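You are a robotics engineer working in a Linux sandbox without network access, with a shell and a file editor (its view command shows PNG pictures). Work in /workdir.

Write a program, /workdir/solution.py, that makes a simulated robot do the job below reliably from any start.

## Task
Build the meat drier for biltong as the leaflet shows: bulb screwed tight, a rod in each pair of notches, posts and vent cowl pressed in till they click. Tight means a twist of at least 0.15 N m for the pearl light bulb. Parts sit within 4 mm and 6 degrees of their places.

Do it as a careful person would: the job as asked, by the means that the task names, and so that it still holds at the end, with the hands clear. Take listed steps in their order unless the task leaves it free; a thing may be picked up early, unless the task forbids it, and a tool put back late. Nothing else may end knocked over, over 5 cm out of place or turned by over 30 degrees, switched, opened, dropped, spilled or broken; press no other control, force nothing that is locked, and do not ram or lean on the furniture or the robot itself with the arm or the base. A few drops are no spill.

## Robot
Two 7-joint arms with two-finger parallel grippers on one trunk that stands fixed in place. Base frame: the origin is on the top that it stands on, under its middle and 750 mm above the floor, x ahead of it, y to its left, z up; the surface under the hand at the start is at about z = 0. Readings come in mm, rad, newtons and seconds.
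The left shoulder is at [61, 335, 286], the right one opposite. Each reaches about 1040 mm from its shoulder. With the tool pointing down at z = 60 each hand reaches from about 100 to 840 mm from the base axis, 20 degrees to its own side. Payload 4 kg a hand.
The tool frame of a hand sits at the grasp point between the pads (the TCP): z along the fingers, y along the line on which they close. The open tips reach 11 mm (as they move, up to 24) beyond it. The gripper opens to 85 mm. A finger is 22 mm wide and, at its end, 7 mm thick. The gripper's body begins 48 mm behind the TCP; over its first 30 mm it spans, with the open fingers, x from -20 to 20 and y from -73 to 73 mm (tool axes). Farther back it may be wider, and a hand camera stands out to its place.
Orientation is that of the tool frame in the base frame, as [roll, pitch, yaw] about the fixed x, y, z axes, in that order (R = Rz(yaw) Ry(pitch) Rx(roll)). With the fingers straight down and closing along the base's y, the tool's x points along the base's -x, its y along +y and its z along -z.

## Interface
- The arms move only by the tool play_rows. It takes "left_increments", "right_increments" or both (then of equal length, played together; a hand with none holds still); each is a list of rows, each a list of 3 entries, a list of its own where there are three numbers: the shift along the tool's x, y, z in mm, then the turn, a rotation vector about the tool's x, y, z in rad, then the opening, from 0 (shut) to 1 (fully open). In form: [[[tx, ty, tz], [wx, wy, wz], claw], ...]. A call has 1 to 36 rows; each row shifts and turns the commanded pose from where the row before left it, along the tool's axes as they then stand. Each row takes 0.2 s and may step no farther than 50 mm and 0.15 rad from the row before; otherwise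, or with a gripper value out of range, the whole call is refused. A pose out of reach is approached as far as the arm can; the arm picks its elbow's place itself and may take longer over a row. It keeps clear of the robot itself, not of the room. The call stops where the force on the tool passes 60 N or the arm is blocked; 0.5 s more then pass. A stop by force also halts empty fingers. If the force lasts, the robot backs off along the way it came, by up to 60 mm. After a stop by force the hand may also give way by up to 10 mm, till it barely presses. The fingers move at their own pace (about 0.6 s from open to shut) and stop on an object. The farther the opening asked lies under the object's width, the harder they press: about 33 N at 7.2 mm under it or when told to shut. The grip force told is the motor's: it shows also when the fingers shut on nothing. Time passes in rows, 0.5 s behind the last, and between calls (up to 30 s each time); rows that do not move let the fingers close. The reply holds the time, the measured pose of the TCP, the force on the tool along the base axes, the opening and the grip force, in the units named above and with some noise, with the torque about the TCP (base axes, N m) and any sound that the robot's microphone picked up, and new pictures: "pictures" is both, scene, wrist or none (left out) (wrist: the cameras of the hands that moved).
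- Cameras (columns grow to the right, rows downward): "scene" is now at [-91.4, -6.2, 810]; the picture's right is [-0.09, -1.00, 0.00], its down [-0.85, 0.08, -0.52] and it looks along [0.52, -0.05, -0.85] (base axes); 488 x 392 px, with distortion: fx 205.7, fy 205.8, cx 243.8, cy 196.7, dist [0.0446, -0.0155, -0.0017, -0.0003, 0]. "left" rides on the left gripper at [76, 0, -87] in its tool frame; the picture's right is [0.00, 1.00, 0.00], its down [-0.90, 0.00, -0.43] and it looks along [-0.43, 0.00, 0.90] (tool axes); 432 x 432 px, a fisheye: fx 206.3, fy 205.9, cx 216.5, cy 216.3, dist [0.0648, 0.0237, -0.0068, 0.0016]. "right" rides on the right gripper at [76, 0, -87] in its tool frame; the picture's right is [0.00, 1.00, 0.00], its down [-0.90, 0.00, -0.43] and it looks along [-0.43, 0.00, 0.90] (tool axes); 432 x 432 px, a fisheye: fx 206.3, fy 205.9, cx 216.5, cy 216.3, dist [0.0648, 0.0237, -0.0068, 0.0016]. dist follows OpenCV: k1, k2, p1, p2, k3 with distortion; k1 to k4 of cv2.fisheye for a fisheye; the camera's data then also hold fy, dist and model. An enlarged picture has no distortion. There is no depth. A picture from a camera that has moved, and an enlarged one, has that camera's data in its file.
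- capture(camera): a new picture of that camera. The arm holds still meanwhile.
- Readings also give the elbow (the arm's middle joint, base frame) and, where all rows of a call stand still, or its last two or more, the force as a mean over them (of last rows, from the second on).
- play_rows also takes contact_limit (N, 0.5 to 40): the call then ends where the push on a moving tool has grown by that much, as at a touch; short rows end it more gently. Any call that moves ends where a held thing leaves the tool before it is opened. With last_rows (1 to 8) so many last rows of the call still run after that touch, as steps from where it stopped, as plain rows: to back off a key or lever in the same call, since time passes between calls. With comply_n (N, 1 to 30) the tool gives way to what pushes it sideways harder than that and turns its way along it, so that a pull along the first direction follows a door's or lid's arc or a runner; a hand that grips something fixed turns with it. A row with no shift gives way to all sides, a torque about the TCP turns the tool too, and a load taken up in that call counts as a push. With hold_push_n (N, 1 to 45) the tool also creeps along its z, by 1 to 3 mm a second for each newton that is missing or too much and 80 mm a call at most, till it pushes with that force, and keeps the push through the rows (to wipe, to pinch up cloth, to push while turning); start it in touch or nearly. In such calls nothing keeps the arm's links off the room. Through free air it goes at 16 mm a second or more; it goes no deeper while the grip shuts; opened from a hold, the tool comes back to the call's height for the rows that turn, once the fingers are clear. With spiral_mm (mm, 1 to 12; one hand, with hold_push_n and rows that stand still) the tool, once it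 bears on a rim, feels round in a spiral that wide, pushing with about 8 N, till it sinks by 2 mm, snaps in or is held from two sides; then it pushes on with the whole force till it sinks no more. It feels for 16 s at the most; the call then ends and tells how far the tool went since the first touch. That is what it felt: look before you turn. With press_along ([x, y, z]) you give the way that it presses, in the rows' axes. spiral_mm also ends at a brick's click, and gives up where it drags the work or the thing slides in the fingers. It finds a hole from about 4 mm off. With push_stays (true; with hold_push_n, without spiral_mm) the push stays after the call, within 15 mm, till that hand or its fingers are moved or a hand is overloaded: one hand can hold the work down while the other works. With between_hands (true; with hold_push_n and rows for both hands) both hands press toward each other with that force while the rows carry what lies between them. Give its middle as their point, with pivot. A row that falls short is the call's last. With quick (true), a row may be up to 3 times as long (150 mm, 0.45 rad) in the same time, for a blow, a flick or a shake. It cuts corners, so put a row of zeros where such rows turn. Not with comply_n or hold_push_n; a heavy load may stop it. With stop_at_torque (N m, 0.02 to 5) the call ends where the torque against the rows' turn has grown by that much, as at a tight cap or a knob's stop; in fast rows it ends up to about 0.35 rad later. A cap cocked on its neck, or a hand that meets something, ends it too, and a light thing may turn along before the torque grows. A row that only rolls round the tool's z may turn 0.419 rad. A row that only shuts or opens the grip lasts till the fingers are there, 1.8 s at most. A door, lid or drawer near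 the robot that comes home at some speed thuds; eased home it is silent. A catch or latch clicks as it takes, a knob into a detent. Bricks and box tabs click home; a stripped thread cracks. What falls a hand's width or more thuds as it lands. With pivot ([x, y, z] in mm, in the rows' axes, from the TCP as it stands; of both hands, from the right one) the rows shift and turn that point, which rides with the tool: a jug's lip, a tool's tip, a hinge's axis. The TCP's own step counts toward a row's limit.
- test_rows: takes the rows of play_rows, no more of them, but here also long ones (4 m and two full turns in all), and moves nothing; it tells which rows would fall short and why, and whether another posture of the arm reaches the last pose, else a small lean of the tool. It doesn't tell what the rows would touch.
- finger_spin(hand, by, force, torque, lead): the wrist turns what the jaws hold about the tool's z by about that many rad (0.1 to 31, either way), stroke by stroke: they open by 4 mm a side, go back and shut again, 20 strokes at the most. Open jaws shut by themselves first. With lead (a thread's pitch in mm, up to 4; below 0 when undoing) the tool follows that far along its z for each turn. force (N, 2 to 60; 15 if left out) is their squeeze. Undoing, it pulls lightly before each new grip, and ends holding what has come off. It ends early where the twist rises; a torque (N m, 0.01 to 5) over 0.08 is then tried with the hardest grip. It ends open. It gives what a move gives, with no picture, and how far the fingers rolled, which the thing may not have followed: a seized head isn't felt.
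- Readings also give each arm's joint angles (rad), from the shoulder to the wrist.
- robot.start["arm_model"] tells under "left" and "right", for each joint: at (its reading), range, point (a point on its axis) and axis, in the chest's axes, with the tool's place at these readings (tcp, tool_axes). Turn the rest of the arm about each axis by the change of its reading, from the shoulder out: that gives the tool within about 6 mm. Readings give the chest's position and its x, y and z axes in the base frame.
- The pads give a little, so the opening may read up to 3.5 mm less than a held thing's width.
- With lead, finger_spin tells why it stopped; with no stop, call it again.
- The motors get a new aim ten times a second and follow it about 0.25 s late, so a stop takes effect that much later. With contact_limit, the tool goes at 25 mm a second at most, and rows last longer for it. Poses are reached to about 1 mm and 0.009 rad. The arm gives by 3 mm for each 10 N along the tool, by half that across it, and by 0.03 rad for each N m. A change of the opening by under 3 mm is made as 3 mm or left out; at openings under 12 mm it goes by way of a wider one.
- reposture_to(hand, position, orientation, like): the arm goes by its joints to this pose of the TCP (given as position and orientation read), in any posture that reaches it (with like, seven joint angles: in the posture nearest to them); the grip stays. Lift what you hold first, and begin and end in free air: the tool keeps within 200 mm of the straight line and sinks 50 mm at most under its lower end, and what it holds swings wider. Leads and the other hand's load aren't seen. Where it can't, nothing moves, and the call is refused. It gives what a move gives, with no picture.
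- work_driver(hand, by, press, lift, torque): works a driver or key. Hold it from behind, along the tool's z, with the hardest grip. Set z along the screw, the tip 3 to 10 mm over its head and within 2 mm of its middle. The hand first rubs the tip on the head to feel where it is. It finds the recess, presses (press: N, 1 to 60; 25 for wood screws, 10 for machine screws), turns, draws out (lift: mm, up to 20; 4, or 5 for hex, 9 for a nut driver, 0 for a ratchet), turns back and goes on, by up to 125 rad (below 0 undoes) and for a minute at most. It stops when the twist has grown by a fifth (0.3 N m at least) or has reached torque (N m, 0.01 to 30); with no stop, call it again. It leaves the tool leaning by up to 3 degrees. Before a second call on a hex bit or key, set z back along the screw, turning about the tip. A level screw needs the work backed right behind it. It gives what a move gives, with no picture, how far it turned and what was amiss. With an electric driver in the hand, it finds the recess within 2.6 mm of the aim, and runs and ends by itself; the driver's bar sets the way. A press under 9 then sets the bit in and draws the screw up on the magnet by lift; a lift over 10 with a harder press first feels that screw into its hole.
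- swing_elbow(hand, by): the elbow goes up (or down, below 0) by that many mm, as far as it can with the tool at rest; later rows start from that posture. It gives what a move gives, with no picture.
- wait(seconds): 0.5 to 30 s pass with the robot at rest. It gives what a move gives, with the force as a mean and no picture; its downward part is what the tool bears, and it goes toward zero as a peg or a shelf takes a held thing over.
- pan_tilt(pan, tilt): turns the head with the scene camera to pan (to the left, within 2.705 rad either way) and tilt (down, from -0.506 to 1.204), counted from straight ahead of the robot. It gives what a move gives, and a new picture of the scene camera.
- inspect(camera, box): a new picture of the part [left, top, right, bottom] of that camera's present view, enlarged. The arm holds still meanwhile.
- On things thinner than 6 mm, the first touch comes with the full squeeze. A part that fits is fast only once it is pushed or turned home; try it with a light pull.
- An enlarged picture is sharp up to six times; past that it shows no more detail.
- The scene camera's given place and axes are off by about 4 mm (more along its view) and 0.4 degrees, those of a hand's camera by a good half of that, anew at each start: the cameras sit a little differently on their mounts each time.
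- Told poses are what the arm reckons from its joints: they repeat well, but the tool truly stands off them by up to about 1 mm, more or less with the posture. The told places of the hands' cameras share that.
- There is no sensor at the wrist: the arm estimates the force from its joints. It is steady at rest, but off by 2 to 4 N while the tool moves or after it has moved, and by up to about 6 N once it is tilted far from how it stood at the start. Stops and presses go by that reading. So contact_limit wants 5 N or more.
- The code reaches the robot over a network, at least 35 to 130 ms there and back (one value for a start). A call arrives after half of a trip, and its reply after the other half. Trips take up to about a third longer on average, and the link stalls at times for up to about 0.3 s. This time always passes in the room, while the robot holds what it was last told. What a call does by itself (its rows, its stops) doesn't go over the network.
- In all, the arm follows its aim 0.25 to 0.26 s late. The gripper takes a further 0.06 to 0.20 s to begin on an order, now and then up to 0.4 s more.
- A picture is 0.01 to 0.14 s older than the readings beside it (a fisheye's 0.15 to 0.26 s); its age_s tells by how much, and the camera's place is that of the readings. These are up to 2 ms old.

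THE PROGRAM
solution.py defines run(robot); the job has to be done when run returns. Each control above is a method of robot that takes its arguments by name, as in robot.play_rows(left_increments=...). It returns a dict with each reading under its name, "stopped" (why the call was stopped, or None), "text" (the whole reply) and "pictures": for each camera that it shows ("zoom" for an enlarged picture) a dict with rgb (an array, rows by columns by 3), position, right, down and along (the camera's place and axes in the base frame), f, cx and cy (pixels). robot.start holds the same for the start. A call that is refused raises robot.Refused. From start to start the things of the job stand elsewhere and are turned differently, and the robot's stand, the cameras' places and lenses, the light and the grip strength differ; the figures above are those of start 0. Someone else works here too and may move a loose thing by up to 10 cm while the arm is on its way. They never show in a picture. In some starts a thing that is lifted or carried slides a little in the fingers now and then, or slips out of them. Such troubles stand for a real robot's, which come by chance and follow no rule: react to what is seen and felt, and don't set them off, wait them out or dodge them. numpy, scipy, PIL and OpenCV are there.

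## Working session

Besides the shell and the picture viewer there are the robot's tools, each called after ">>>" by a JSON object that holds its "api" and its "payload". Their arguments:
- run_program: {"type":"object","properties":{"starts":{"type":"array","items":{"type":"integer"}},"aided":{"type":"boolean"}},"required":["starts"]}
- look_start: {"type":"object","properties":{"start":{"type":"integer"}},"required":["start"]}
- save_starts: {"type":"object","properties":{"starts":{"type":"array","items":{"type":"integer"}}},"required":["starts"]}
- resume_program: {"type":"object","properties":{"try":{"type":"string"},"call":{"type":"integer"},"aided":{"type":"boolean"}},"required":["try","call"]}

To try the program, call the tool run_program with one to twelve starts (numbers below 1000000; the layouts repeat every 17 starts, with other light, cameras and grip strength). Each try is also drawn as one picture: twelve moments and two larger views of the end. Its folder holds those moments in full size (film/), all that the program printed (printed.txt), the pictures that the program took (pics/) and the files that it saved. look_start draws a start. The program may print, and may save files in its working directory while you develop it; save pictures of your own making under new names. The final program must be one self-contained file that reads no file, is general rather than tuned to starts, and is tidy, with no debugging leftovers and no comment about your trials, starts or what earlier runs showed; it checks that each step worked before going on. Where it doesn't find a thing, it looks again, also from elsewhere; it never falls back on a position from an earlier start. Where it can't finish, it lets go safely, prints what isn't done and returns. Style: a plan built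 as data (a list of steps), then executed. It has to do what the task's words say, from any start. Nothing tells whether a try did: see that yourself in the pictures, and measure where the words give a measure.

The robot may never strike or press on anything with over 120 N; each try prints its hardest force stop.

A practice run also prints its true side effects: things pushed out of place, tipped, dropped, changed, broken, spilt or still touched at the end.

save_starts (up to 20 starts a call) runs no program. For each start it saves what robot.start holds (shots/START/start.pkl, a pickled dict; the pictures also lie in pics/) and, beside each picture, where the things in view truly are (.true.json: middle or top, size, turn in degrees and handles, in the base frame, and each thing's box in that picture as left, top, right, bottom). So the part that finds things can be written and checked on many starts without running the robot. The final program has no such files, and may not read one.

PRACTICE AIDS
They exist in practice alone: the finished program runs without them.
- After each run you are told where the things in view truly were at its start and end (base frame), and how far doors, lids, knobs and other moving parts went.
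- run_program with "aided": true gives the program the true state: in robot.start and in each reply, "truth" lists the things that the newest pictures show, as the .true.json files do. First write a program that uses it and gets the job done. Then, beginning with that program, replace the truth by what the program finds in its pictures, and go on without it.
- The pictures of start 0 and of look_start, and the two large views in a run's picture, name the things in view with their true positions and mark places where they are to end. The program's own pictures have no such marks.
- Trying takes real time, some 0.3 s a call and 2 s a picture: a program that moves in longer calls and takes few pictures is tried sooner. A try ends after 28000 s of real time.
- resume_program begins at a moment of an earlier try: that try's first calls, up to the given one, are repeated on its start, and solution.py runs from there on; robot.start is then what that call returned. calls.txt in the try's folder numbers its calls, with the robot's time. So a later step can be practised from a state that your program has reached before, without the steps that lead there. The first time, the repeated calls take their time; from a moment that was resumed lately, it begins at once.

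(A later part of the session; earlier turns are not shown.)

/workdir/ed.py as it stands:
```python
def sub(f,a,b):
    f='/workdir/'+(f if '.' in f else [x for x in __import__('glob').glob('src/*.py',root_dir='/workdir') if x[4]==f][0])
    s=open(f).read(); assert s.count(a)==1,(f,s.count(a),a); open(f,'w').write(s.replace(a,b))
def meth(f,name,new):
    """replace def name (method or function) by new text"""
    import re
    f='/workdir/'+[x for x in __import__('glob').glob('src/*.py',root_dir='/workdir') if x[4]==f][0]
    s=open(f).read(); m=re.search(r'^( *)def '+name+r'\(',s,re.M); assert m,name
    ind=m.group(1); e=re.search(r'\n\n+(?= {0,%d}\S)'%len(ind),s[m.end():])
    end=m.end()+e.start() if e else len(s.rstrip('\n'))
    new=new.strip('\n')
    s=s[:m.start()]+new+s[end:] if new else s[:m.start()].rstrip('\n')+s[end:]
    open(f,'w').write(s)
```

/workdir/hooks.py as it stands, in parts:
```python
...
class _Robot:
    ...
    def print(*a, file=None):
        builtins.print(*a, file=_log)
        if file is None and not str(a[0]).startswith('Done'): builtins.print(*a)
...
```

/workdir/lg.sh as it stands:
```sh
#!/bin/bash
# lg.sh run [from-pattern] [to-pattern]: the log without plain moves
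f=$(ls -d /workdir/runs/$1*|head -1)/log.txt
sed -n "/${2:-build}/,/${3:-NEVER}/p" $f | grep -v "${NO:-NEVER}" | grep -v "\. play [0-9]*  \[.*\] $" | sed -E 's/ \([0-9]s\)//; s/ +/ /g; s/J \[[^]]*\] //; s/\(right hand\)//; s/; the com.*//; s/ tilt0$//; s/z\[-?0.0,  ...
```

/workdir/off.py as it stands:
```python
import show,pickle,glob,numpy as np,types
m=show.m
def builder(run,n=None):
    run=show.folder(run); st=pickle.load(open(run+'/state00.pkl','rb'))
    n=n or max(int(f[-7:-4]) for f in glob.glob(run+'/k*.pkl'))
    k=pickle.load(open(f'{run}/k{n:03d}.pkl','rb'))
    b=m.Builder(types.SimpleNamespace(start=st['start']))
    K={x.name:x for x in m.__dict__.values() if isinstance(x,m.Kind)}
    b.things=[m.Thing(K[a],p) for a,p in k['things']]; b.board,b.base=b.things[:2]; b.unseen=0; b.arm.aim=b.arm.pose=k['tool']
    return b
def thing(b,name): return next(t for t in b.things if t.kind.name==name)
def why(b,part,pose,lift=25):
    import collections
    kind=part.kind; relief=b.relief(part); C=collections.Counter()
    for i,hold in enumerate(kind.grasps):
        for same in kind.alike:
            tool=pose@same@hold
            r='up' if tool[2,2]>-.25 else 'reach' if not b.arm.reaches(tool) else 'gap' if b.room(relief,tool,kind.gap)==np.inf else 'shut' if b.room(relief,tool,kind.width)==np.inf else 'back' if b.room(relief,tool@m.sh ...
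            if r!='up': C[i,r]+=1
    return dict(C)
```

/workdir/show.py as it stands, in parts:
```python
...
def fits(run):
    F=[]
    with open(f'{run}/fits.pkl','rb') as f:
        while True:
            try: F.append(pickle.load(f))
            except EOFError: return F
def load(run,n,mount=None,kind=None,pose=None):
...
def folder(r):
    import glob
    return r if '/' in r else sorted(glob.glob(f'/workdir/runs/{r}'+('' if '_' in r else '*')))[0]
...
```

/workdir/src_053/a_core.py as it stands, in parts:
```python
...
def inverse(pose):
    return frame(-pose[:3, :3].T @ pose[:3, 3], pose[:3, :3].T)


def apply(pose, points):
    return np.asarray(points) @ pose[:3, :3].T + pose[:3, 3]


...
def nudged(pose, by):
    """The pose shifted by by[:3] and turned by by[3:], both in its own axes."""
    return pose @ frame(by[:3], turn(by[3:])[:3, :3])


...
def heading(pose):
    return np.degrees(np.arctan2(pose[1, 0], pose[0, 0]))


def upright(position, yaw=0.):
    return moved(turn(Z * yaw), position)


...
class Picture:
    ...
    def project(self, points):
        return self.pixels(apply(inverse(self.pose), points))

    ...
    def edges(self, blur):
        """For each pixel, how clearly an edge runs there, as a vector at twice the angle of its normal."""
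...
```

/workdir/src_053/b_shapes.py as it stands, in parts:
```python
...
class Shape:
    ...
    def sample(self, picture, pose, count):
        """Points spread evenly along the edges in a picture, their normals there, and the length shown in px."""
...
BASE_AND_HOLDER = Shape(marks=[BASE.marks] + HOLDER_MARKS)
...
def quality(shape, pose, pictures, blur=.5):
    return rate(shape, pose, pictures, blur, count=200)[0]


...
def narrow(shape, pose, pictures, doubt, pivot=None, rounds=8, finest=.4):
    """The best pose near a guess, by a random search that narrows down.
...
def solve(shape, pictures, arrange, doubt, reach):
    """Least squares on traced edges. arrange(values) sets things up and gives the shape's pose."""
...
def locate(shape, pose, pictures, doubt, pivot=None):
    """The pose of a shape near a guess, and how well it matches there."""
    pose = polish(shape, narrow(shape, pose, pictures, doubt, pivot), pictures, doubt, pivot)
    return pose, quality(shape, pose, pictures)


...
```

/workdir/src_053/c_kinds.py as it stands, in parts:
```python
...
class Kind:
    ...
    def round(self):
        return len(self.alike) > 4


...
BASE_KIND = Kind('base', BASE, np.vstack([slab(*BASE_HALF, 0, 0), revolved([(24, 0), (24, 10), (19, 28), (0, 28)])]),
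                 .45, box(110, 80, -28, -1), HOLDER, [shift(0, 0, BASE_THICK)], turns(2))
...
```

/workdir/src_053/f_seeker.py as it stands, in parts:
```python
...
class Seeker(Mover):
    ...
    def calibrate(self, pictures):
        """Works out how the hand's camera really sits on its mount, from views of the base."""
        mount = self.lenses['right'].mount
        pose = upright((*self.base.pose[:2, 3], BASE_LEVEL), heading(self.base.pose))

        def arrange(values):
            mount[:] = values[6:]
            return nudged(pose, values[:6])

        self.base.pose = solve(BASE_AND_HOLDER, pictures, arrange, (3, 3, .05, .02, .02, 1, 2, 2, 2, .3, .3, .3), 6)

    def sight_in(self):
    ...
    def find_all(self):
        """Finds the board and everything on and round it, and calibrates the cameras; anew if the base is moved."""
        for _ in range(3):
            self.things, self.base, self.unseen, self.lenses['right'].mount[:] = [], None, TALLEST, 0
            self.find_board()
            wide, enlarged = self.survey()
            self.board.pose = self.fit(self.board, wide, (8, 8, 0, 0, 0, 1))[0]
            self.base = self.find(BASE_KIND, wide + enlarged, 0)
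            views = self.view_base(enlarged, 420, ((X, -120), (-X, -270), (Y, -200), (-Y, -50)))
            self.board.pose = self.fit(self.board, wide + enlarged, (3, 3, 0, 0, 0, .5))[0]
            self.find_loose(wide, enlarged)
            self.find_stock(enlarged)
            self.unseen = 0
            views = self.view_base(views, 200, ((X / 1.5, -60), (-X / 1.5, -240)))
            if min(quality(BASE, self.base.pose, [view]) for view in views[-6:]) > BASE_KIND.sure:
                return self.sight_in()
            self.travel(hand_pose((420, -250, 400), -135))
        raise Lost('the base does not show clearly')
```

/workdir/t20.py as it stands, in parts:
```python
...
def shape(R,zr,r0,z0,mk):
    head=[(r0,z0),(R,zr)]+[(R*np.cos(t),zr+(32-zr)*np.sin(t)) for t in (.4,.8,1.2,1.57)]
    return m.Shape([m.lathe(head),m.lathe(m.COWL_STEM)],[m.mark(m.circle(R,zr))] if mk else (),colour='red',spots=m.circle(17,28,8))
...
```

```bash
cd /workdir; sed -n '1,/> build/p' runs/056_start133/log.txt | grep "\. play\|\. repo\|BASE\|BOARD" | cut -c1-170; echo; sed -n '1,/> build/p' runs/056_start132/log.txt | grep "\. play\|\. repo\|BASE\|BOARD" | cut -c1-170; grep -n "^def solve" -A48 src/b_shapes.py
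```

```text
   1    0.8  . play 0  [-118.9  148.4  333. ] w85.1 F [-1, 0, 0] J [-0.7, 0.5, -1.4, 1.5, 0.5, 1.5, 2.5] 
   2    1.8  . play 2  [-118.4  148.1  390.2] w85.1 F [-1, 0, 0] J [-0.7, 0.5, -1.4, 1.3, 0.5, 1.7, 2.5] 
   3    5.2  . repo 0  [-118.7  148.2  389.7] w85.1 F [-1, 0, 0] J [-0.7, 0.5, -1.4, 1.3, 0.5, 1.7, 2.5] 
   4   11.7  . repo 0  [-63.9 155.1 400.1] w85.1 F [-1, -1, -1] J [0.1, 0.1, -0.1, 1.4, 0.0, 1.6, 0.6] 
   5   12.7  . play 2  [-63.9 155.8 399.9] w85.1 F [-1, 1, 0] J [0.1, 0.1, -0.1, 1.4, 0.0, 1.6, 0.6] 
   8   20.4  . play 17  [-176.6   77.   375.4] w85.1 F [-4, 0, 0] J [0.3, 0.4, 0.2, 1.2, -0.1, 1.4, -0.8] 
  12   23.1  . play 8  [-78.2   2.4 395.6] w85.1 F [-1, -1, -1] J [0.4, 0.5, 0.2, 0.9, -0.1, 1.7, -1.1] 
  16   26.1  . play 9  [ 91.8   2.5 396.2] w85.1 F [0, -1, 1] J [0.8, 0.4, 0.1, 1.1, -0.0, 1.7, -1.4] 
  20   29.0  . play 9  [261.7   2.2 395.1] w85.1 F [0, -3, 0] J [1.1, 0.4, 0.0, 1.1, -0.0, 1.7, -1.8] 
  24   32.0  . play 9  [431.6   1.3 395. ] w85.1 F [0, -2, 1] J [1.4, 0.6, 0.0, 0.7, -0.0, 1.8, -2.1] 
  27   32.0  < fit #0 BOARD q0.53 [ 2.  4. 12.] z[0.0, -0.0, 1.0] h-0.1  (0s)
  27   32.0   < fit #1 BASE q0.89 [ 3.7 70.4 38.5] z[0.0, 0.0, 1.0] h-0.1 ERR[ 3.2  4.8 12.5] tilt0 (1s)
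  27   32.0   < fit #2 BASE q0.02 [-180.4   57.6   34.4] z[0.0, -0.0, 1.0] h-59.7 ERR[-180.8   -8.     8.4] tilt0 (0s)
  27   32.0   < fit #3 BASE q0.05 [-295.7   98.4   40.1] z[0.0, -0.0, 1.0] h14.5 ERR[-296.1   32.8   14.1] tilt0 (0s)
  28   42.8  . play 21  [-169.3    5.7  321.3] w85.1 F [-2, 0, 1] J [0.0, 0.6, -0.4, 1.0, 0.2, 1.6, 1.2] 
  30   48.3  . play 23  [197.6 168.4 319.7] w85.1 F [0, 0, 0] J [0.7, 0.0, -0.3, 1.8, 0.0, 1.3, -2.1] 
  32   51.8  . play 13  [171.9   7.1 320.6] w85.1 F [0, 0, 0] J [0.6, 0.4, -0.4, 1.4, 0.2, 1.4, -0.9] 
  34   57.3  . play 23  [-187.4  164.3  319.9] w85.1 F [-1, -1, 1] J [-0.6, 0.4, -0.8, 1.4, 0.3, 1.4, 2.5] 
  35   57.3  < fit #4 BOARD q0.56 [ 3.2  3.6 12. ] z[0.0, -0.0, 1.0] h-0.1  (1s)
  36   90.0  . play 10  [-112.6   12.1  170.3] w85.1 F [-1, 0, 1] J [-0.1, 0.8, -0.7, 1.3, 0.4, 1.3, 2.0] 
  38   96.8  . play 29  [117.6 124.4 169.9] w85.1 F [-1, -1, 1] J [0.9, 0.2, 0.0, 2.1, 0.2, 0.7, -1.5] 
  40  101.3   . play 15  [-182.9  277.3  419. ] w85.1 F [-1, 0, 0] J [-0.3, 0.1, -0.0, 1.4, 0.0, 1.6, 1.0] 

   1    1.4  . play 0  [-42.3 193.2 340.4] w85.2 F [0, 0, 0] J [2.1, -0.5, 1.3, 1.7, 0.5, 1.6, 2.3] 
   2    2.3  . play 2  [-42.3 192.9 389.8] w85.2 F [-4, 2, -1] J [2.1, -0.5, 1.3, 1.6, 0.5, 1.7, 2.3] 
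   3    7.2  . repo 0  [-42.4 193.  389.6] w85.2 F [-4, 2, -1] J [2.1, -0.5, 1.3, 1.6, 0.5, 1.7, 2.3] 
   4   13.0  . repo 0  [-64.2 154.9 399.7] w85.2 F [-1, 2, 0] J [0.2, 0.1, -0.0, 1.4, 0.0, 1.6, 0.6] 
   5   14.0  . play 2  [-63.1 155.6 400.6] w85.2 F [-1, 1, -2] J [0.2, 0.1, -0.0, 1.4, 0.0, 1.6, 0.6] 
   8   21.7  . play 17  [-188.9   72.3  376.4] w85.2 F [-1, 0, -1] J [0.2, 0.4, 0.2, 1.2, -0.1, 1.5, -0.8] 
  12   24.2  . play 8  [-92.5   0.3 395.2] w85.2 F [-2, 2, -3] J [0.4, 0.5, 0.2, 0.9, -0.1, 1.7, -1.1] 
  16   27.0  . play 9  [ 77.7  -1.1 394.9] w85.2 F [-1, 0, -1] J [0.7, 0.4, 0.1, 1.1, -0.1, 1.7, -1.4] 
  20   29.8  . play 9  [247.8  -0.5 394.7] w85.2 F [-1, 0, -2] J [1.1, 0.4, 0.1, 1.1, -0.0, 1.7, -1.8] 
  24   32.6  . play 9  [417.7  -0.2 395.4] w85.2 F [-2, 2, -1] J [1.3, 0.6, 0.0, 0.7, -0.0, 1.8, -2.1] 
  27   32.6  < fit #0 BOARD q0.61 [-0.1 -0.3 12. ] z[0.0, 0.0, 1.0] h-0.0  (0s)
  27   32.6   < fit #1 BASE q0.89 [-0.6 65.5 39.5] z[-0.0, 0.0, 1.0] h0.1 ERR[-1.1 -0.2 13.5] tilt0 (0s)
  27   32.6   < fit #2 BASE q0.03 [-194.6  125.3   42.7] z[-0.0, 0.0, 1.0] h-22.6 ERR[-195.    59.7   16.7] tilt0 (0s)
  27   32.6   < fit #3 BASE q0.05 [-333.1  125.9   41.1] z[0.0, -0.0, 1.0] h-11.0 ERR[-333.5   60.3   15.1] tilt0 (0s)
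  28   43.4  . play 21  [-172.3    0.2  322.3] w85.2 F [-2, 3, -1] J [0.1, 0.6, -0.3, 0.9, 0.2, 1.6, 1.2] 
  30   49.2  . play 25  [179.  149.8 317. ] w85.2 F [1, 0, -2] J [0.7, -0.0, -0.3, 1.9, 0.2, 1.2, -2.3] 
  32   53.0  . play 15  [168.6   3.  322.3] w85.2 F [-2, 2, -1] J [0.6, 0.4, -0.4, 1.3, 0.2, 1.4, -0.9] 
  34   58.5  . play 23  [-193.1  160.6  322.1] w85.2 F [0, 4, -1] J [-0.5, 0.4, -0.8, 1.4, 0.3, 1.4, 2.5] 
  35   58.5  < fit #4 BOARD q0.63 [ 1.  -0.4 12. ] z[0.0, -0.0, 1.0] h-0.0  (1s)
  36   91.1  . play 10  [-116.2    9.1  171.2] w85.2 F [-1, 4, 0] J [-0.1, 0.8, -0.6, 1.3, 0.4, 1.3, 2.0] 
  38   97.8  . play 29  [114.8 120.8 170.8] w85.2 F [-1, 2, 0] J [0.9, 0.2, 0.1, 2.1, 0.2, 0.7, -1.5] 
  40  102.2   . play 15  [-183.8  276.3  419.7] w85.2 F [-1, 2, 1] J [-0.4, 0.1, -0.1, 1.3, 0.0, 1.7, 1.0] 
287:def solve(shape, pictures, arrange, doubt, reach):
288-    """Least squares on traced edges. arrange(values) sets things up and gives the shape's pose."""
289-    doubt = np.array(doubt, float)
290-    values = np.zeros(len(doubt))
291-    for near in (reach, reach * .7, reach * .5, reach * .35, reach * .25):
292-        pose, found = arrange(values * doubt), []
293-        for picture in pictures:
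294-            sample = shape.sample(picture, pose, 250)
295-            if sample is not None:
296-                points, normals, length = sample
297-                pixels = picture.project(apply(pose, points))
298-                wide = np.clip(near * picture.scale(apply(pose, points.mean(0))), 1.5, 20)
299-                offsets, weights = trace(picture, pixels, normals, wide)
300-                found.append((picture, points, normals, pixels + normals * offsets[:, None],
301-                              weights * min(1, length / 1500), wide / 2.5))
302-        if not found:
303-            break
304-
305-        def misses(trial):
306-            placed = arrange(trial * doubt)
307-            return np.concatenate([((picture.project(apply(placed, points)) - pixels) * normals).sum(1)
308-                                   for picture, points, normals, pixels, _, _ in found])
309-
310-        miss = misses(values)
311-        slopes = np.column_stack([(misses(values + step) - miss) / 1e-3 for step in np.eye(len(doubt)) * 1e-3])
312-        weights = np.concatenate([f[4] for f in found])
313-        widths = np.concatenate([np.full(len(f[4]), f[5]) for f in found])
314-        step = np.zeros(len(doubt))
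315-        for _ in range(6):
316-            trust = slopes.T * (weights / (1 + ((miss + slopes @ step) / widths) ** 2) / 4)
317-            step = -np.linalg.solve(trust @ slopes + np.eye(len(doubt)), trust @ miss + values)
318-        values = values + step
319-    return arrange(values * doubt)
320-
321-
322-def polish(shape, pose, pictures, doubt, pivot=None, reach=1.5):
323-    pivot = frame(apply(pose, shape.middle)) if pivot is None else pivot
324-    return solve(shape, pictures, lambda by: nudged(pivot, by) @ inverse(pivot) @ pose, doubt, reach)
325-
326-
327-def locate(shape, pose, pictures, doubt, pivot=None):
328-    """The pose of a shape near a guess, and how well it matches there."""
329-    pose = polish(shape, narrow(shape, pose, pictures, doubt, pivot), pictures, doubt, pivot)
330-    return pose, quality(shape, pose, pictures)
331-
332-
333-def scan(shape, pictures, places, attitudes, keep, apart, blur=2.5):
334-    """The best matching poses, some way apart, among all places (n x 3) and attitudes (poses at the origin)."""
335-    _, tiles = np.unique(places[:, :2] // 90, axis=0, return_inverse=True)
```

```bash
cd /workdir; cat > cal_test.py <<'EOF'
import off,show,sys,glob,pickle,numpy as np,re
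m=off.m; np.set_printoptions(precision=2,suppress=True,linewidth=200)
B=m.upright((484.7,-94.9,0),135)
def data(run):
    run=show.folder(run); F=show.fits(run)
    f=next(f for f in F if f['shape']=='BASE')
    nums=f['pics']; last=max(nums)
    mount=np.zeros(6)
    P={n:show.load(run,n,mount) for n in nums+list(range(last+1,last+7))}
    enl=[P[n] for n in nums if P[n].data.get('model')!='fisheye']
    best=max((g for g in F[:6] if g['shape']=='BASE'),key=lambda g:g['q'])
    return mount,best['pose'],enl,[P[n] for n in range(last+1,last+7)]
def cal(mount,pose,pics,reach=6):
    pose=m.upright((*pose[:2,3],40),m.heading(pose))
    def arrange(v):
        mount[:]=v[6:]; return m.nudged(pose,v[:6])
    return m.solve(m.BASE_AND_HOLDER,pics,arrange,(3,3,.05,.02,.02,1,2,2,2,.3,.3,.3),reach)
if __name__=='__main__':
  for run in sys.argv[1:]:
    mount,pose,enl,views=data(run)
    for pics in (enl+views[:4],enl+views):
        pose=cal(mount,pose,pics)
        print(run,mount,m.apply(m.inverse(B),pose[:3,3]),np.array([m.quality(m.BASE,pose,[v]) for v in views]))
EOF
python3 cal_test.py 056_start133 056_start132 056_start135 056_start136; sed -n 206,231p src/b_shapes.py; sed -n 264,286p src/b_shapes.py
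```

```text
056_start133 [-0.09 -0.29 -1.51  0.08 -0.06 -0.12] [ 2.07 69.37 40.  ] [0.12 0.8  0.58 0.44 0.13 0.76]
056_start133 [ 0.39  0.27 -1.66  0.41 -0.31 -0.18] [-0.23 67.95 40.  ] [0.41 0.85 0.75 0.63 0.48 0.89]
056_start132 [ 0.55 -0.08 -0.56 -0.05 -0.13  0.01] [-0.4  65.28 40.  ] [0.85 0.88 0.85 0.87 0.88 0.89]
056_start132 [ 0.47 -0.72 -1.14 -0.16 -0.13  0.02] [-0.36 65.26 40.  ] [0.85 0.89 0.85 0.87 0.9  0.9 ]
056_start135 [-1.43  1.5  -0.72 -0.08  0.05  0.11] [-0.31 65.82 40.  ] [0.85 0.86 0.86 0.88 0.9  0.87]
056_start135 [-1.99  1.67 -0.78 -0.06  0.12  0.14] [-0.4  65.85 40.  ] [0.85 0.86 0.86 0.87 0.9  0.9 ]
056_start136 [ 1.62  2.   -3.04  0.02  0.07 -0.01] [-1.41 64.22 40.  ] [0.84 0.86 0.86 0.88 0.89 0.89]
056_start136 [ 1.23  1.84 -3.34 -0.03  0.09  0.04] [-1.27 64.23 40.  ] [0.84 0.84 0.86 0.88 0.89 0.9 ]
    """How well a shape matches the pictures, from about 0 to 1, after each of some small turns and shifts."""
    total, weight = 0, 25
    for picture in pictures:
        sample = shape.sample(picture, pose, count)
        if sample is None:
            continue
        points, normals, length = sample

        def pixels(local):
            world = apply(pose, local)
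            return picture.project((world if turns is None else world @ turns.transpose(0, 2, 1)) + shifts[:, None])

        match = picture.agreement(pixels(points), normals, blur * picture.scale(apply(pose, points.mean(0)))).mean(1)
        if shape.colour:
            spots = shape.spots[picture.shows(apply(pose, shape.spots))]
            if len(spots):
                match *= .3 + .7 * picture.likeness(shape.colour, pixels(spots)).mean(1)
        share = min(length, 100 + length / 4)
        total, weight = total + match * share, weight + share
    return total / weight + np.zeros(len(shifts))


def quality(shape, pose, pictures, blur=.5):
    return rate(shape, pose, pictures, blur, count=200)[0]


        near = steps[order[:25]] - steps[best]
        values, vectors = np.linalg.eigh(.5 * near.T @ near / len(near) + .1 * root.T @ root)
        root = (vectors * np.sqrt(np.maximum(values, 0))).T
    return pose


def trace(picture, pixels, normals, reach):
    """The offset along each normal to the clearest edge nearby, and that edge's weight."""
    offsets = np.arange(-np.ceil(reach) - 2, np.ceil(reach) + 2.1, .5)
    tangents = normals @ np.array([[0., -1], [1, 0]])
    profile = 0
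    for along in (-3, -1.5, 0, 1.5, 3):
        at = ((pixels + along * tangents)[:, None] + offsets[:, None] * normals[:, None]).astype(np.float32)
        profile = profile + cv2.remap(picture.tones, at[..., 0], at[..., 1], cv2.INTER_LINEAR) / 5
    slope = np.linalg.norm(ndimage.gaussian_filter1d(profile, 1.6, axis=1, order=1), axis=2) * 2
    peaks = (slope[:, 1:-1] > slope[:, :-2]) & (slope[:, 1:-1] >= slope[:, 2:])
    merit = peaks * slope[:, 1:-1] / (slope[:, 1:-1] + .25) * np.exp(-(offsets[1:-1] / reach) ** 2)
    row, best = np.arange(len(pixels)), merit.argmax(1) + 1
    before, peak, after = (slope[row, best + i] for i in (-1, 0, 1))
    fraction = np.clip((after - before) / (2 * (2 * peak - before - after) + 1e-9), -.5, .5)
    return offsets[best] + fraction / 2, peaks[row, best - 1] * peak ** 2 / (peak ** 2 + .15 ** 2)
```

```bash
cd /workdir; cat > /tmp/e.py <<'EOF'
from ed import *
sub('b', '''def solve(shape, pictures, arrange, doubt, reach):
    """Least squares on traced edges. arrange(values) sets things up and gives the shape's pose."""
''', '''def solve(shape, pictures, arrange, doubt, reach, rough=None):
    """Least squares on traced edges. arrange(values) sets things up and gives the shape's pose.

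    With rough (a doubt as for narrow), the shape is at first looked for in each picture by itself."""
''')
sub('b', '''            sample = shape.sample(picture, pose, 250)
            if sample is not None:
                points, normals, length = sample
                pixels = picture.project(apply(pose, points))
''', '''            sample = shape.sample(picture, pose, 250)
            if sample is not None:
                points, normals, length = sample
                shown = narrow(shape, pose, [picture], rough) if rough and near == reach else pose
                pixels = picture.project(apply(shown, points))
''')
EOF
python3 /tmp/e.py; cat > cal2.py <<'EOF'
from cal_test import *
import time
from multiprocessing import Pool
def cal2(mount,pose,pics,reach,rough):
    pose=m.upright((*pose[:2,3],40),m.heading(pose))
    def arrange(v):
        mount[:]=v[6:]; return m.nudged(pose,v[:6])
    return m.solve(m.BASE_AND_HOLDER,pics,arrange,(3,3,.05,.02,.02,1,2,2,2,.3,.3,.3),reach,rough)
def job(a):
    run,seed=a; out=[]
    for reach,rough in ((6,None),(6,(7,7,2,0,0,.7)),(4,(7,7,2,0,0,.7))):
        mount,pose,enl,views=data(run); r=np.random.default_rng(seed)
        if seed:
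            e=r.standard_normal(6)*(2.5,2.5,3.5,.3,.3,.3)
            for p in enl+views: p.told=m.nudged(p.told,e)
            pose=m.locate(m.BASE,pose,enl,(8,8,3,0,0,2))[0]
        q=[]
        for pics in (enl+views[:4],enl+views):
            pose=cal2(mount,pose,pics,reach,rough); q.append(min(m.quality(m.BASE,pose,[v]) for v in views[:len(pics)-len(enl)]))
        out.append(f"{np.array(q)} {m.apply(m.inverse(B),pose[:3,3])[:2].round(1)}")
    return f"{run} {seed} "+' | '.join(out)
with Pool(4) as P:
    for l in P.imap(job,[(f'056_start{s}',k) for s in range(132,140) for k in range(4)]): print(l)
EOF
nproc; time python3 cal2.py
```

```text
2
056_start132 0 [0.85 0.85] [-0.4 65.3] | [0.85 0.85] [-0.4 65.3] | [0.85 0.85] [-0.4 65.3]
056_start132 1 [0.84 0.85] [-0.4 65.3] | [0.84 0.85] [-0.4 65.3] | [0.84 0.85] [-0.4 65.3]
056_start132 2 [0.44 0.85] [-0.4 65.3] | [0.85 0.85] [-0.4 65.3] | [0.85 0.85] [-0.3 65.3]
056_start132 3 [0.85 0.85] [-0.4 65.3] | [0.85 0.85] [-0.4 65.3] | [0.85 0.85] [-0.4 65.3]
056_start133 0 [0.12 0.41] [-0.2 67.9] | [0.84 0.84] [-0.3 65.5] | [0.84 0.84] [-0.3 65.5]
056_start133 1 [0.11 0.  ] [ 6.5 75.7] | [0.84 0.84] [-0.3 65.5] | [0.84 0.84] [-0.3 65.5]
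056_start133 2 [ 0.06 -0.02] [ 5.4 76.1] | [0.84 0.84] [-0.3 65.5] | [0.84 0.84] [-0.3 65.5]
056_start133 3 [0.12 0.14] [-0.3 72.8] | [0.84 0.84] [-0.3 65.5] | [0.84 0.84] [-0.3 65.5]
056_start134 0 [0.85 0.85] [ 0.4 65.3] | [0.85 0.85] [ 0.4 65.3] | [0.85 0.85] [ 0.4 65.3]
056_start134 1 [0.85 0.85] [ 0.4 65.3] | [0.85 0.85] [ 0.4 65.3] | [0.85 0.85] [ 0.4 65.3]
056_start134 2 [0.85 0.85] [ 0.4 65.3] | [0.85 0.85] [ 0.4 65.3] | [0.85 0.85] [ 0.4 65.3]
056_start134 3 [0.14 0.13] [-5.3 68. ] | [0.85 0.85] [ 0.4 65.3] | [0.85 0.85] [ 0.4 65.3]
056_start135 0 [0.85 0.85] [-0.4 65.8] | [0.85 0.85] [-0.4 65.8] | [0.85 0.85] [-0.4 65.8]
056_start135 1 [0.85 0.85] [-0.4 65.8] | [0.85 0.85] [-0.4 65.8] | [0.85 0.85] [-0.4 65.8]
056_start135 2 [0.24 0.47] [-0.5 67.4] | [0.86 0.86] [-0.4 65.9] | [0.86 0.86] [-0.4 65.8]
056_start135 3 [0.29 0.11] [-3.4 71.6] | [0.86 0.86] [-0.4 65.8] | [0.85 0.86] [-0.4 65.8]
056_start136 0 [0.84 0.84] [-1.3 64.2] | [0.84 0.84] [-1.3 64.2] | [0.84 0.84] [-1.3 64.2]
056_start136 1 [0.84 0.84] [-1.3 64.2] | [0.84 0.84] [-1.3 64.2] | [0.84 0.84] [-1.3 64.2]
056_start136 2 [0.83 0.84] [-1.3 64.2] | [0.83 0.84] [-1.3 64.2] | [0.83 0.84] [-1.3 64.2]
056_start136 3 [0.84 0.84] [-1.3 64.2] | [0.84 0.84] [-1.3 64.2] | [0.85 0.84] [-1.3 64.2]
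056_start137 0 [0.86 0.85] [-0.3 65.7] | [0.86 0.85] [-0.3 65.7] | [0.86 0.85] [-0.3 65.7]
056_start137 1 [0.86 0.85] [-0.3 65.7] | [0.86 0.85] [-0.3 65.7] | [0.86 0.86] [-0.3 65.7]
056_start137 2 [0.34 0.85] [-0.3 65.7] | [0.86 0.85] [-0.3 65.7] | [0.86 0.85] [-0.3 65.7]
056_start137 3 [0.33 0.86] [-0.3 65.7] | [0.86 0.86] [-0.3 65.7] | [0.86 0.86] [-0.3 65.6]
056_start138 0 [0.86 0.85] [-0.1 66.3] | [0.86 0.85] [-0.1 66.3] | [0.86 0.85] [-0.1 66.3]
056_start138 1 [0.31 0.2 ] [ 5.  68.6] | [0.86 0.85] [-0.1 66.3] | [0.86 0.85] [-0.  66.3]
056_start138 2 [0.13 0.41] [ 0.5 68.4] | [0.86 0.85] [-0.  66.3] | [0.86 0.85] [-0.  66.3]
056_start138 3 [0.86 0.85] [-0.  66.3] | [0.86 0.85] [-0.  66.3] | [0.86 0.85] [-0.  66.3]
056_start139 0 [0.84 0.85] [-0.4 65.3] | [0.84 0.85] [-0.4 65.3] | [0.84 0.84] [-0.4 65.3]
056_start139 1 [0.84 0.85] [-0.4 65.3] | [0.84 0.85] [-0.4 65.3] | [0.84 0.84] [-0.4 65.3]
056_start139 2 [0.85 0.85] [-0.4 65.3] | [0.85 0.85] [-0.4 65.3] | [0.85 0.85] [-0.3 65.3]
056_start139 3 [0.85 0.85] [-0.4 65.3] | [0.85 0.85] [-0.4 65.3] | [0.85 0.85] [-0.3 65.3]
real	1m3.098s
user	2m2.286s
sys	0m2.066s
```

```bash
cd /workdir; cat > /tmp/e.py <<'EOF'
from ed import *
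sub('f', '''        self.base.pose = solve(BASE_AND_HOLDER, pictures, arrange, (3, 3, .05, .02, .02, 1, 2, 2, 2, .3, .3, .3), 6)
''','''        doubt = (3, 3, .05, .02, .02, 1, 2, 2, 2, .3, .3, .3)
        self.base.pose = solve(BASE_AND_HOLDER, pictures, arrange, doubt, 6, (7, 7, 2, 0, 0, .7))
''')
sub('f', "for view in views[-6:]) > BASE_KIND.sure:", "for view in views[-6:]) > .6:")
EOF
python3 /tmp/e.py; NO="fit #\|pane_depth" ./lg.sh 056_start135 "= 5 " "Stopped" | cut -c1-150 | head -50;  NO="fit #\|pane_depth" ./lg.sh 056_start135 "= 4 " "= 5 " | cut -c1-150 | head -70
```

```text
471 > build ==================== 5 press in post 4 real 877s
475 < choose [0.1, 0.0, 1.0, 1.0]
475 > pick 
479 . play 2 {'cl': 20} [ 397.5 -124.1 264.6] w40.4 F [-1, -1, 0] 
482 . play 13 {'cl': 10} [ 396.6 -124.4 188. ] w40.4 F [-1, -2, -1] 
483 > bring 
484 . play 5 {'cl': 10} [ 397.1 -123.9 224.7] w20.0 F [-1, -2, -2] 
486 < look_at_grip check_grip SLID grip [ 3.4 -0.2 194.5] [0.1 0.9 0.1] ERR[-0.6 -1. 0.1]
press in post 4: the post has slid in the fingers
486 > recover 
488 < look_at_grip check_grip grip [ 3.2 -0.1 194.6] [0.1 0.9 0.1] ERR[-0.7 -0.8 0.1]
489 . play 2 {'cl': 20} [ 397.8 -123.3 224.7] w20.0 F [0, -2, -1] 
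493 . play 9 {'cl': 7} [ 398. -124. 224.5] w20.0 F [0, -2, 0] stopped in row 3 : TOUCH
493 > release 
495 . play 3 [ 398. -124.6 282.6] w40.4 F [-2, -1, 0] heard: thud
500 > seek post
506 < detect post 1 [366.9 20.8 17.1] z[0.08, 0.36, 0.93] h-274.5 ERR[286.5 54.2 -12.4] tilt0 (20s)
518 < detect post 12 [570.4 48.9 0.5] z[0.13, 0.07, 0.99] h24.5 ERR[496.2 51.5 -22.8] tilt0 (53s)
526 . play 18 [401.6 439.5 610.7] w40.4 F [-1, -2, -1] right hand out of reach, approached as far as the arm can: row 5 (row 5: joint 6 at its end (1 
527 . repo 0 [411.2 444.7 440.1] w40.4 F [0, -2, 0] 
539 . repo 0 [-93.8 0.1 395.4] w40.4 F [-1, -3, -1] 
555 < detect post 4 [-90.9 125.2 37.6] up h-269.8 ERR[ 0.5 0.2 15.6] tilt0 (37s)
560 . play 32 [532.5 37.9 317.8] w40.4 F [-1, -2, 0] right hand out of reach, approached as far as the arm can: row 27 (row 27: the arm would meet the
587 < detect post 4 [-90.9 125.1 38.4] up h-270.0 ERR[ 0.4 -0. 16.4] tilt0 (81s)
596 . play 36 [369.1 102.2 421.1] w40.4 F [-2, -1, -1] right hand out of reach, approached as far as the arm can: row 31 (row 31: joint 6 at its end (
599 . play 30 [593.8 317.1 386.8] w40.4 F [-1, -3, -1] right hand out of reach, approached as far as the arm can: row 16 (row 16: the arm would meet t
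Stopped, because the post is nowhere to be seen. Not done: press in post 4; slide in end panel 1; slide in end panel 2; slide in clear pane 1; slide i
388 > build ==================== 4 press in post 3 real 777s
392 < choose [0.1, 0.0, 2.0, 2.0]
392 > pick 
397 . play 2 {'cl': 20} [ 341.4 -123.5 265.4] w40.4 F [-1, -2, -1] 
399 . play 13 {'cl': 10} [ 341.2 -125.4 187.9] w40.4 F [0, -1, -2] 
400 > bring 
401 . play 5 {'cl': 10} [ 341.4 -125.3 226.3] w20.0 F [-1, -2, -3] 
403 < look_at_grip check_grip SLID grip [ -0.7 -0.2 197.1] [ 0.2 -0.3 -0. ] ERR[-0.9 -0.1 0.2]
press in post 3: the post has slid in the fingers
403 > recover 
405 < look_at_grip check_grip grip [ -0.9 -0.2 197.2] [ 0.2 -0.3 -0. ] ERR[-0.3 0.6 0.1]
406 . play 2 {'cl': 20} [ 341.5 -124. 226.2] w20.0 F [-1, -2, -3] 
408 . play 9 {'cl': 7} [ 340.6 -124.4 209.2] w20.0 F [-2, -1, -1] stopped in row 8 : TOUCH
408 > release 
414 < choose [0.1, 0.0, 0.0, 2.0]
414 > pick 
419 . play 2 {'cl': 20} [ 341.7 -124.1 264.9] w40.4 F [-1, -1, 0] 
423 . play 13 {'cl': 10} [ 341.4 -124.2 188.1] w40.4 F [0, -1, 0] 
424 > bring 
425 . play 5 {'cl': 10} [ 341.3 -124.4 226.1] w20.0 F [0, -2, -1] 
427 < look_at_grip check_grip SLID grip [ -0.9 -0.2 192. ] [ 0.1 -0.3 -0.1] ERR[-0.7 0.1 1.1]
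press in post 3: the post has slid in the fingers
427 > recover 
429 < look_at_grip check_grip grip [ -0.9 -0.6 192.1] [ 0.2 -0.2 -0. ] ERR[-0.7 0.2 1. ]
430 . play 2 {'cl': 20} [ 341.9 -123.7 227. ] w20.0 F [-1, -2, -2] 
431 . play 10 {'cl': 7} [ 342.2 -124. 204.8] w20.0 F [0, -1, 0] stopped in row 9 : TOUCH
431 > release 
437 < choose [0.1, 0.0, 0.0, 2.0]
437 > pick 
442 . play 2 {'cl': 20} [ 342.2 -124.3 265.4] w40.4 F [-1, -1, -1] 
443 . play 13 {'cl': 10} [ 342.8 -124.2 188.8] w40.4 F [-1, -2, 0] 
444 > bring 
445 . play 5 {'cl': 10} [ 343.2 -124.6 226.6] w20.0 F [-1, -2, -3] 
447 < look_at_grip check_grip grip [ -0.7 -0.5 176.8] [ 0.2 -0.1 0. ] ERR[-0.4 0.1 -0.2]
448 . play 33 {'cl': 10} [155.7 -17. 230.2] w20.0 F [-2, -1, -2] 
450 < look_at_grip check_grip grip [ -1.3 -0.2 175.5] [ 0.1 -0.2 -0. ] ERR[-0.6 0.2 1.7]
451 . play 6 {'cl': 10} [124.2 -6. 230.6] w20.0 F [-2, -1, -2] 
453 < look_at_grip check_grip grip [ -1.3 0.2 176.1] [ 0.1 -0.2 -0. ] ERR[-0.9 -0.4 1.5]
454 . play 3 {'cl': 10} [107.8 -5.2 230.3] w20.0 F [-3, -1, -1] 
456 < look_at_grip check_grip grip [ -1.3 -0. 177.6] [ 0.1 -0.1 0. ] ERR[-0.7 0.4 -0.3]
457 . play 6 {'cl': 10} [ 90.2 5.7 223.3] w20.0 F [0, -2, -3] 
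457 > insert 
461 < look_at_grip check_grip grip [ -2. -0.3 175.3] [ 0.2 -0.6 0. ] ERR[-1.1 0.2 1. ]
462 . play 2 {'cl': 20} [ 88.6 6.3 221.7] w20.0 F [-2, -1, -2] 
463 . play 9 {'cl': 7} [ 89.4 5.4 200.1] w20.0 F [-2, -3, 4] 
464 . play 5 {'cl': 9} [ 89.2 6.1 198.9] w20.0 F [-2, -3, -3] stopped in row 3 : TOUCH
464 < insert height 1.7
465 . play 9 {'hold_push_n': 25} [ 89.3 5.6 196.7] w20.0 F [-6, -7, 23] 
465 < press True height -0.5
465 > release 
471 < standing 0.0
471 < build DONE press in post 3 miss [0. 0.1 0. ] tilt 0.1 (15s)
Done: press in post 3
471 > build ==================== 5 press in post 4 real 877s
```

```bash
cd /workdir; NO="xx" ./lg.sh 056_start135 "= 5 " "> seek" | cut -c1-150 | grep -v "q0.[012]"| head -40; grep "^ 4[89][0-9] " runs/056_start135/log.txt | grep play | cut -c1-120
```

```text
471 > build ==================== 5 press in post 4 real 877s
475 < fit #466 POST q0.64 [ 399. -123.7 12.3] z[-0.01, -0.0, 1.0] h-0.9 ERR[ 0.2 -0.2 0.3]
475 < choose [0.1, 0.0, 1.0, 1.0]
475 > pick 
478 < fit #467 POST q0.52 [ 397.3 -122.2 12.5] z[-0.0, -0.01, 1.0] h-270.5 ERR[-0.6 0.6 0.5]
479 . play 2 {'cl': 20} [ 397.5 -124.1 264.6] w40.4 F [-1, -1, 0] 
482 . play 13 {'cl': 10} [ 396.6 -124.4 188. ] w40.4 F [-1, -2, -1] 
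483 > bring 
484 . play 5 {'cl': 10} [ 397.1 -123.9 224.7] w20.0 F [-1, -2, -2] 
486 < fit #468 POST q0.71 [ 397.7 -123.8 47.7] up h-270.6 ERR[-0.6 -0.4 17.7]
486 < fit #469 POST q0.71 [ 397.6 -125.6 30.1] z[-0.0, 0.01, 1.0] h-270.4 ERR[-0.6 -1. 0.1]
486 < fit #470 POST q0.71 [ 397.6 -125.6 30.2] z[-0.0, 0.01, 1.0] h-270.4 ERR[-0.6 -1. 0.2]
486 < fit #471 POST q0.71 [ 397.6 -125.5 30.3] z[-0.0, 0.01, 1.0] h-270.4 ERR[-0.6 -1.1 0.3]
486 < look_at_grip check_grip SLID grip [ 3.4 -0.2 194.5] [0.1 0.9 0.1] ERR[-0.6 -1. 0.1]
press in post 4: the post has slid in the fingers
486 > recover 
488 < fit #476 POST q0.72 [ 397.5 -125.4 30.1] z[-0.0, 0.01, 1.0] h-270.5 ERR[-0.7 -0.8 0.1]
488 < fit #477 POST q0.72 [ 397.5 -125.4 30.1] z[-0.0, 0.01, 1.0] h-270.5 ERR[-0.7 -0.9 0.1]
488 < fit #478 POST q0.72 [ 397.5 -125.4 30.1] z[-0.0, 0.01, 1.0] h-270.5 ERR[-0.7 -0.8 0.1]
488 < fit #479 POST q0.71 [ 397.5 -125.3 30.2] z[-0.0, 0.01, 1.0] h-270.4 ERR[-0.7 -0.8 0.2]
488 < look_at_grip check_grip grip [ 3.2 -0.1 194.6] [0.1 0.9 0.1] ERR[-0.7 -0.8 0.1]
489 . play 2 {'cl': 20} [ 397.8 -123.3 224.7] w20.0 F [0, -2, -1] 
493 . play 9 {'cl': 7} [ 398. -124. 224.5] w20.0 F [0, -2, 0] stopped in row 3 : TOUCH
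493 > release 
495 . play 3 [ 398. -124.6 282.6] w40.4 F [-2, -1, 0] heard: thud
500 < fit #487 BASE q0.73 [-1.3 64.8 39.8] up h0.2 ERR[-0.3 -0.8 13.8]
500 < fit #488 BASE q0.73 [-1.3 64.8 39.8] up h0.2 ERR[-0.3 -0.8 13.8]
500 < fit #489 BASE q0.40 [32.4 64.8 39.8] up h0.2 ERR[33.4 -0.8 13.8]
500 > seek post
 480  817.6    . play 2  [ 397.5 -125.5  264.3] w40.4 F [-1, -2, 0] J [1.1, 1.0, -0.5, 0.5, 0.4, 1.7, -0.5] 
 481  818.6    . play 2  [ 396.9 -124.7  265. ] w40.4 F [-1, -1, 0] J [1.1, 1.0, -0.5, 0.5, 0.4, 1.7, -0.5] 
 482  822.4    . play 13 {'contact_limit': 10} [ 396.6 -124.4  188. ] w40.4 F [-1, -2, -1] J [1.1, 1.0, -0.5, 0.8, 0.4, 
 483  823.6    . play 1  [ 397.5 -123.5  187.7] w20.0 F [-1, -3, 0] J [1.1, 1.0, -0.5, 0.8, 0.4, 1.5, -0.6] 
 484  825.9    . play 5 {'contact_limit': 10} [ 397.1 -123.9  224.7] w20.0 F [-1, -2, -2] J [1.1, 1.0, -0.4, 0.7, 0.4, 1
 489  829.8    . play 2 {'contact_limit': 20} [ 397.8 -123.3  224.7] w20.0 F [0, -2, -1] J [1.1, 1.0, -0.4, 0.6, 0.4, 1.
 490  830.8    . play 2  [ 396.2 -123.1  224.6] w20.0 F [0, -1, -2] J [1.1, 1.0, -0.4, 0.6, 0.4, 1.6, -0.6] 
 491  831.8    . play 2  [ 398.7 -124.6  225. ] w20.0 F [-1, -2, -2] J [1.1, 1.0, -0.4, 0.6, 0.4, 1.6, -0.6] 
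 492  832.8    . play 2  [ 398.  -123.6  224.5] w20.0 F [-1, -1, -1] J [1.1, 1.0, -0.4, 0.6, 0.4, 1.6, -0.6] 
 493  834.1    . play 9 {'contact_limit': 7} [ 398.  -124.   224.5] w20.0 F [0, -2, 0] J [1.1, 1.0, -0.4, 0.6, 0.4, 1.6,
 494  835.1     . play 1  [ 398.  -124.   224.3] w40.4 F [-1, -2, -1] J [1.1, 1.0, -0.4, 0.6, 0.4, 1.6, -0.6] 
 495  836.3     . play 3  [ 398.  -124.6  282.6] w40.4 F [-2, -1, 0] J [1.1, 1.0, -0.4, 0.4, 0.4, 1.8, -0.5]  heard: thu
 496  838.7   . play 8  [475.7 -12.8 326.4] w40.4 F [-2, -2, -1] J [1.4, 0.8, -0.4, 0.7, 0.4, 1.8, -0.8] 
 498  841.4   . play 9  [320.7 -83.4 338.1] w40.4 F [-2, -2, 0] J [0.8, 0.8, -0.5, 0.7, 0.2, 1.7, -0.4] 
```

```bash
cd /workdir; NO="fit #\|pane_depth\|{'cl': 10}" ./lg.sh 056_start135 "= 0 " "= 1 " | cut -c1-190 | sed 's/right hand out of reach, approached as far as the arm can/OOR/; s/look_at_grip check_grip//' | grep -v "^[0-9]* <  *grip" | head -48; grep "^ 1[2-5][0-9] " runs/056_start135/log.txt | grep play | cut -c1-140 | head -8
```

```text
44 > build ==================== 0 screw in the bulb real 271s
48 < choose [5.0, 67.0, 11.0, 1.0]
48 > pick 
52 . play 2 {'cl': 20} [-169.3 47.8 80.4] w60.0 F [-1, -1, -2] 
53 . play 7 {'cl': 10} [-159.9 66.9 46.4] w60.0 F [-2, -3, -1] 
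54 > bring 
55 . play 8 {'cl': 10} [-159.5 66.3 112.3] w43.6 F [-1, -2, -1] 
58 . play 3 {'cl': 10} [-141.4 66.3 111.9] w43.6 F [-1, -3, -2] 
61 . play 5 {'cl': 10} [-114.2 67.1 112.3] w43.6 F [0, -2, -1] 
64 . play 3 {'cl': 10} [-113.9 66.3 112.4] w43.6 F [-2, -2, -2] 
67 . play 3 {'cl': 10} [-113.8 66.8 112.8] w43.6 F [-1, 0, -1] 
70 . play 3 {'cl': 10} [-113.8 66.5 112.5] w43.6 F [0, 0, 1] 
73 . play 3 {'cl': 10} [-113.7 66.3 112.4] w43.6 F [-1, 0, 0] 
76 . play 15 {'cl': 10} [-80. 67.1 138.3] w43.6 F [-1, 0, 1] 
79 . play 6 {'cl': 10} [-34.6 67.5 138.1] w43.6 F [-2, 0, 2] 
82 . play 3 {'cl': 10} [-16.3 67.6 137.8] w43.6 F [-1, 0, 2] 
85 . play 6 {'cl': 10} [ 8.6 68.8 130.1] w43.6 F [0, 1, 1] 
85 > insert 
90 . play 3 {'cl': 20} [ 10.7 68.4 131.1] w43.6 F [-3, 0, 2] 
91 . play 9 {'cl': 7} [ 10.1 68.8 124.6] w43.6 F [-1, 0, 3] stopped in row 5 : TOUCH
96 <  SLID grip [-1.6 -0.1 15.5] [ 109.7 -11.4 -137.6] ERR[6.1 2. 1.5] tilt8
97 . play 36 {'cl': 20} [ -9.1 61.9 128.1] w43.6 F [0, -5, -2] 
98 . play 11 {'cl': 20} [-15.2 58.1 129.6] w43.6 F [0, -4, -3] OOR: row 10 (row 10: joint 6 at i
99 < line_up again
100 . play 10 {'cl': 7} [-11.4 57.9 122.1] w43.6 F [0, -6, -3] stopped in row 8 : TOUCH
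106 <  SLID grip [-1.9 0.6 15.4] [ 123.5 -14. -123.7] ERR[-10.3 -4.6 -1.1] tilt31
107 . play 5 {'cl': 20} [-11.8 56.4 129.6] w43.6 F [0, -5, -3] OOR: row 2 (row 2: joint 6 at its
110 < line_up again
111 . play 9 {'cl': 7} [ -4.2 55.4 125. ] w43.6 F [0, -6, -4] stopped in row 9 : the arm was blocked (upper arm on something outside); the c
117 <  SLID grip [-2.5 0.7 15.4] [ 86.8 -8.6 -151.6] ERR[-4.9 -2.6 -2.2] tilt35
118 . play 4 {'cl': 20} [-11.2 60.7 130.7] w43.6 F [-1, -4, -3] 
118 < line_up again
119 . play 9 {'cl': 7} [-12. 60.2 123.1] w43.6 F [0, -4, -1] stopped in row 5 : TOUCH
124 <  SLID grip [-2.7 0.6 15.7] [ 124.9 -8.8 -126. ] ERR[-11.4 -5.4 0.1] tilt22
125 . play 6 {'cl': 20} [-14.8 54.3 148.4] w43.6 F [-1, -5, -3] stopped in row 5 : the arm was blocked (upper arm on something outside); the c right h
screw in the bulb: something is in the way
125 > recover 
127 <  SLID grip [-2.4 0.9 15.4] [ 3.6 -39.3 -4.5] ERR[-1.4 -1. -0.8] tilt35
128 . play 36 {'cl': 10} [-26. 53.2 137.9] w43.6 F [0, -5, -4] OOR: row 4 (row 4: joint 6 at its
129 . play 30 {'cl': 10} [ 12.8 -43.3 166.5] w43.6 F [1, -6, -3] 
132 . play 12 {'cl': 20} [-31.3 -17.6 170.7] w43.6 F [1, -7, -4] stopped in row 4 : the arm was blocked (upper arm on something outside); the c right 
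135 . play 36 {'cl': 10} [-32.6 -17.7 96.4] w43.6 F [1, -6, -3] OOR: row 9 (row 9: joint 6 at it
136 . play 28 {'cl': 10} [-48.4 -29.3 73.2] w43.6 F [0, -5, -1] stopped in row 18 : TOUCH
137 . play 13 {'cl': 15} [-41.6 -17.4 102.3] w43.6 F [0, -5, -4] OOR: row 12 (row 12: joint 6 at
140 . play 36 {'cl': 10} [-62.7 -3. 110.9] w43.2 F [-1, -6, -4] OOR: row 6 (row 6: joint 6 at it
141 . play 20 {'cl': 10} [-65.1 -41.9 81.9] w43.2 F [1, -6, -4] OOR: row 9 (row 9: joint 6 at it
144 . play 9 {'cl': 20} [-70.6 -33.4 82.1] w43.2 F [1, -6, -3] OOR: row 1 (row 1: joint 6 at its
145 . play 6 [-92.3 -11.6 81.5] w43.2 F [1, -5, -3] OOR: row 2 (row 2: joint 6 at its end (1 is 
 120  194.7    . play 2  [-11.6  60.4 130.2] w43.6 F [-1, -5, -5] J [-0.2, 1.3, -0.9, 1.0, 0.1, 1.8, 2.2] 
 125  200.8     . play 6 {'contact_limit': 20} [-14.8  54.3 148.4] w43.6 F [-1, -5, -3] J [-0.2, 1.5, -0.9, 0.8, 0.0, 2.0, 2.1] stopped in r
 128  203.9    . play 36 {'contact_limit': 10} [-26.   53.2 137.9] w43.6 F [0, -5, -4] J [-0.2, 1.5, -1.0, 0.8, 0.1, 2.1, 2.1]  right hand o
 129  213.0    . play 30 {'contact_limit': 10} [ 12.8 -43.3 166.5] w43.6 F [1, -6, -3] J [-0.1, 1.4, -0.8, 0.7, -0.3, 1.9, 1.2] 
 132  216.6    . play 12 {'contact_limit': 20} [-31.3 -17.6 170.7] w43.6 F [1, -7, -4] J [-0.1, 1.5, -1.1, 0.6, -0.1, 2.0, 1.1] stopped in r
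 135  221.6    . play 36 {'contact_limit': 10} [-32.6 -17.7  96.4] w43.6 F [1, -6, -3] J [-0.1, 1.7, -1.1, 0.5, 0.0, 2.0, 1.2]  right hand o
 136  226.2    . play 28 {'contact_limit': 10} [-48.4 -29.3  73.2] w43.6 F [0, -5, -1] J [-0.2, 1.4, -0.8, 0.9, -0.1, 1.6, 0.4] stopped in r
 137  229.2    . play 13 {'contact_limit': 15} [-41.6 -17.4 102.3] w43.6 F [0, -5, -4] J [-0.1, 1.6, -1.1, 0.5, 0.0, 2.1, 1.1]  right hand o
```

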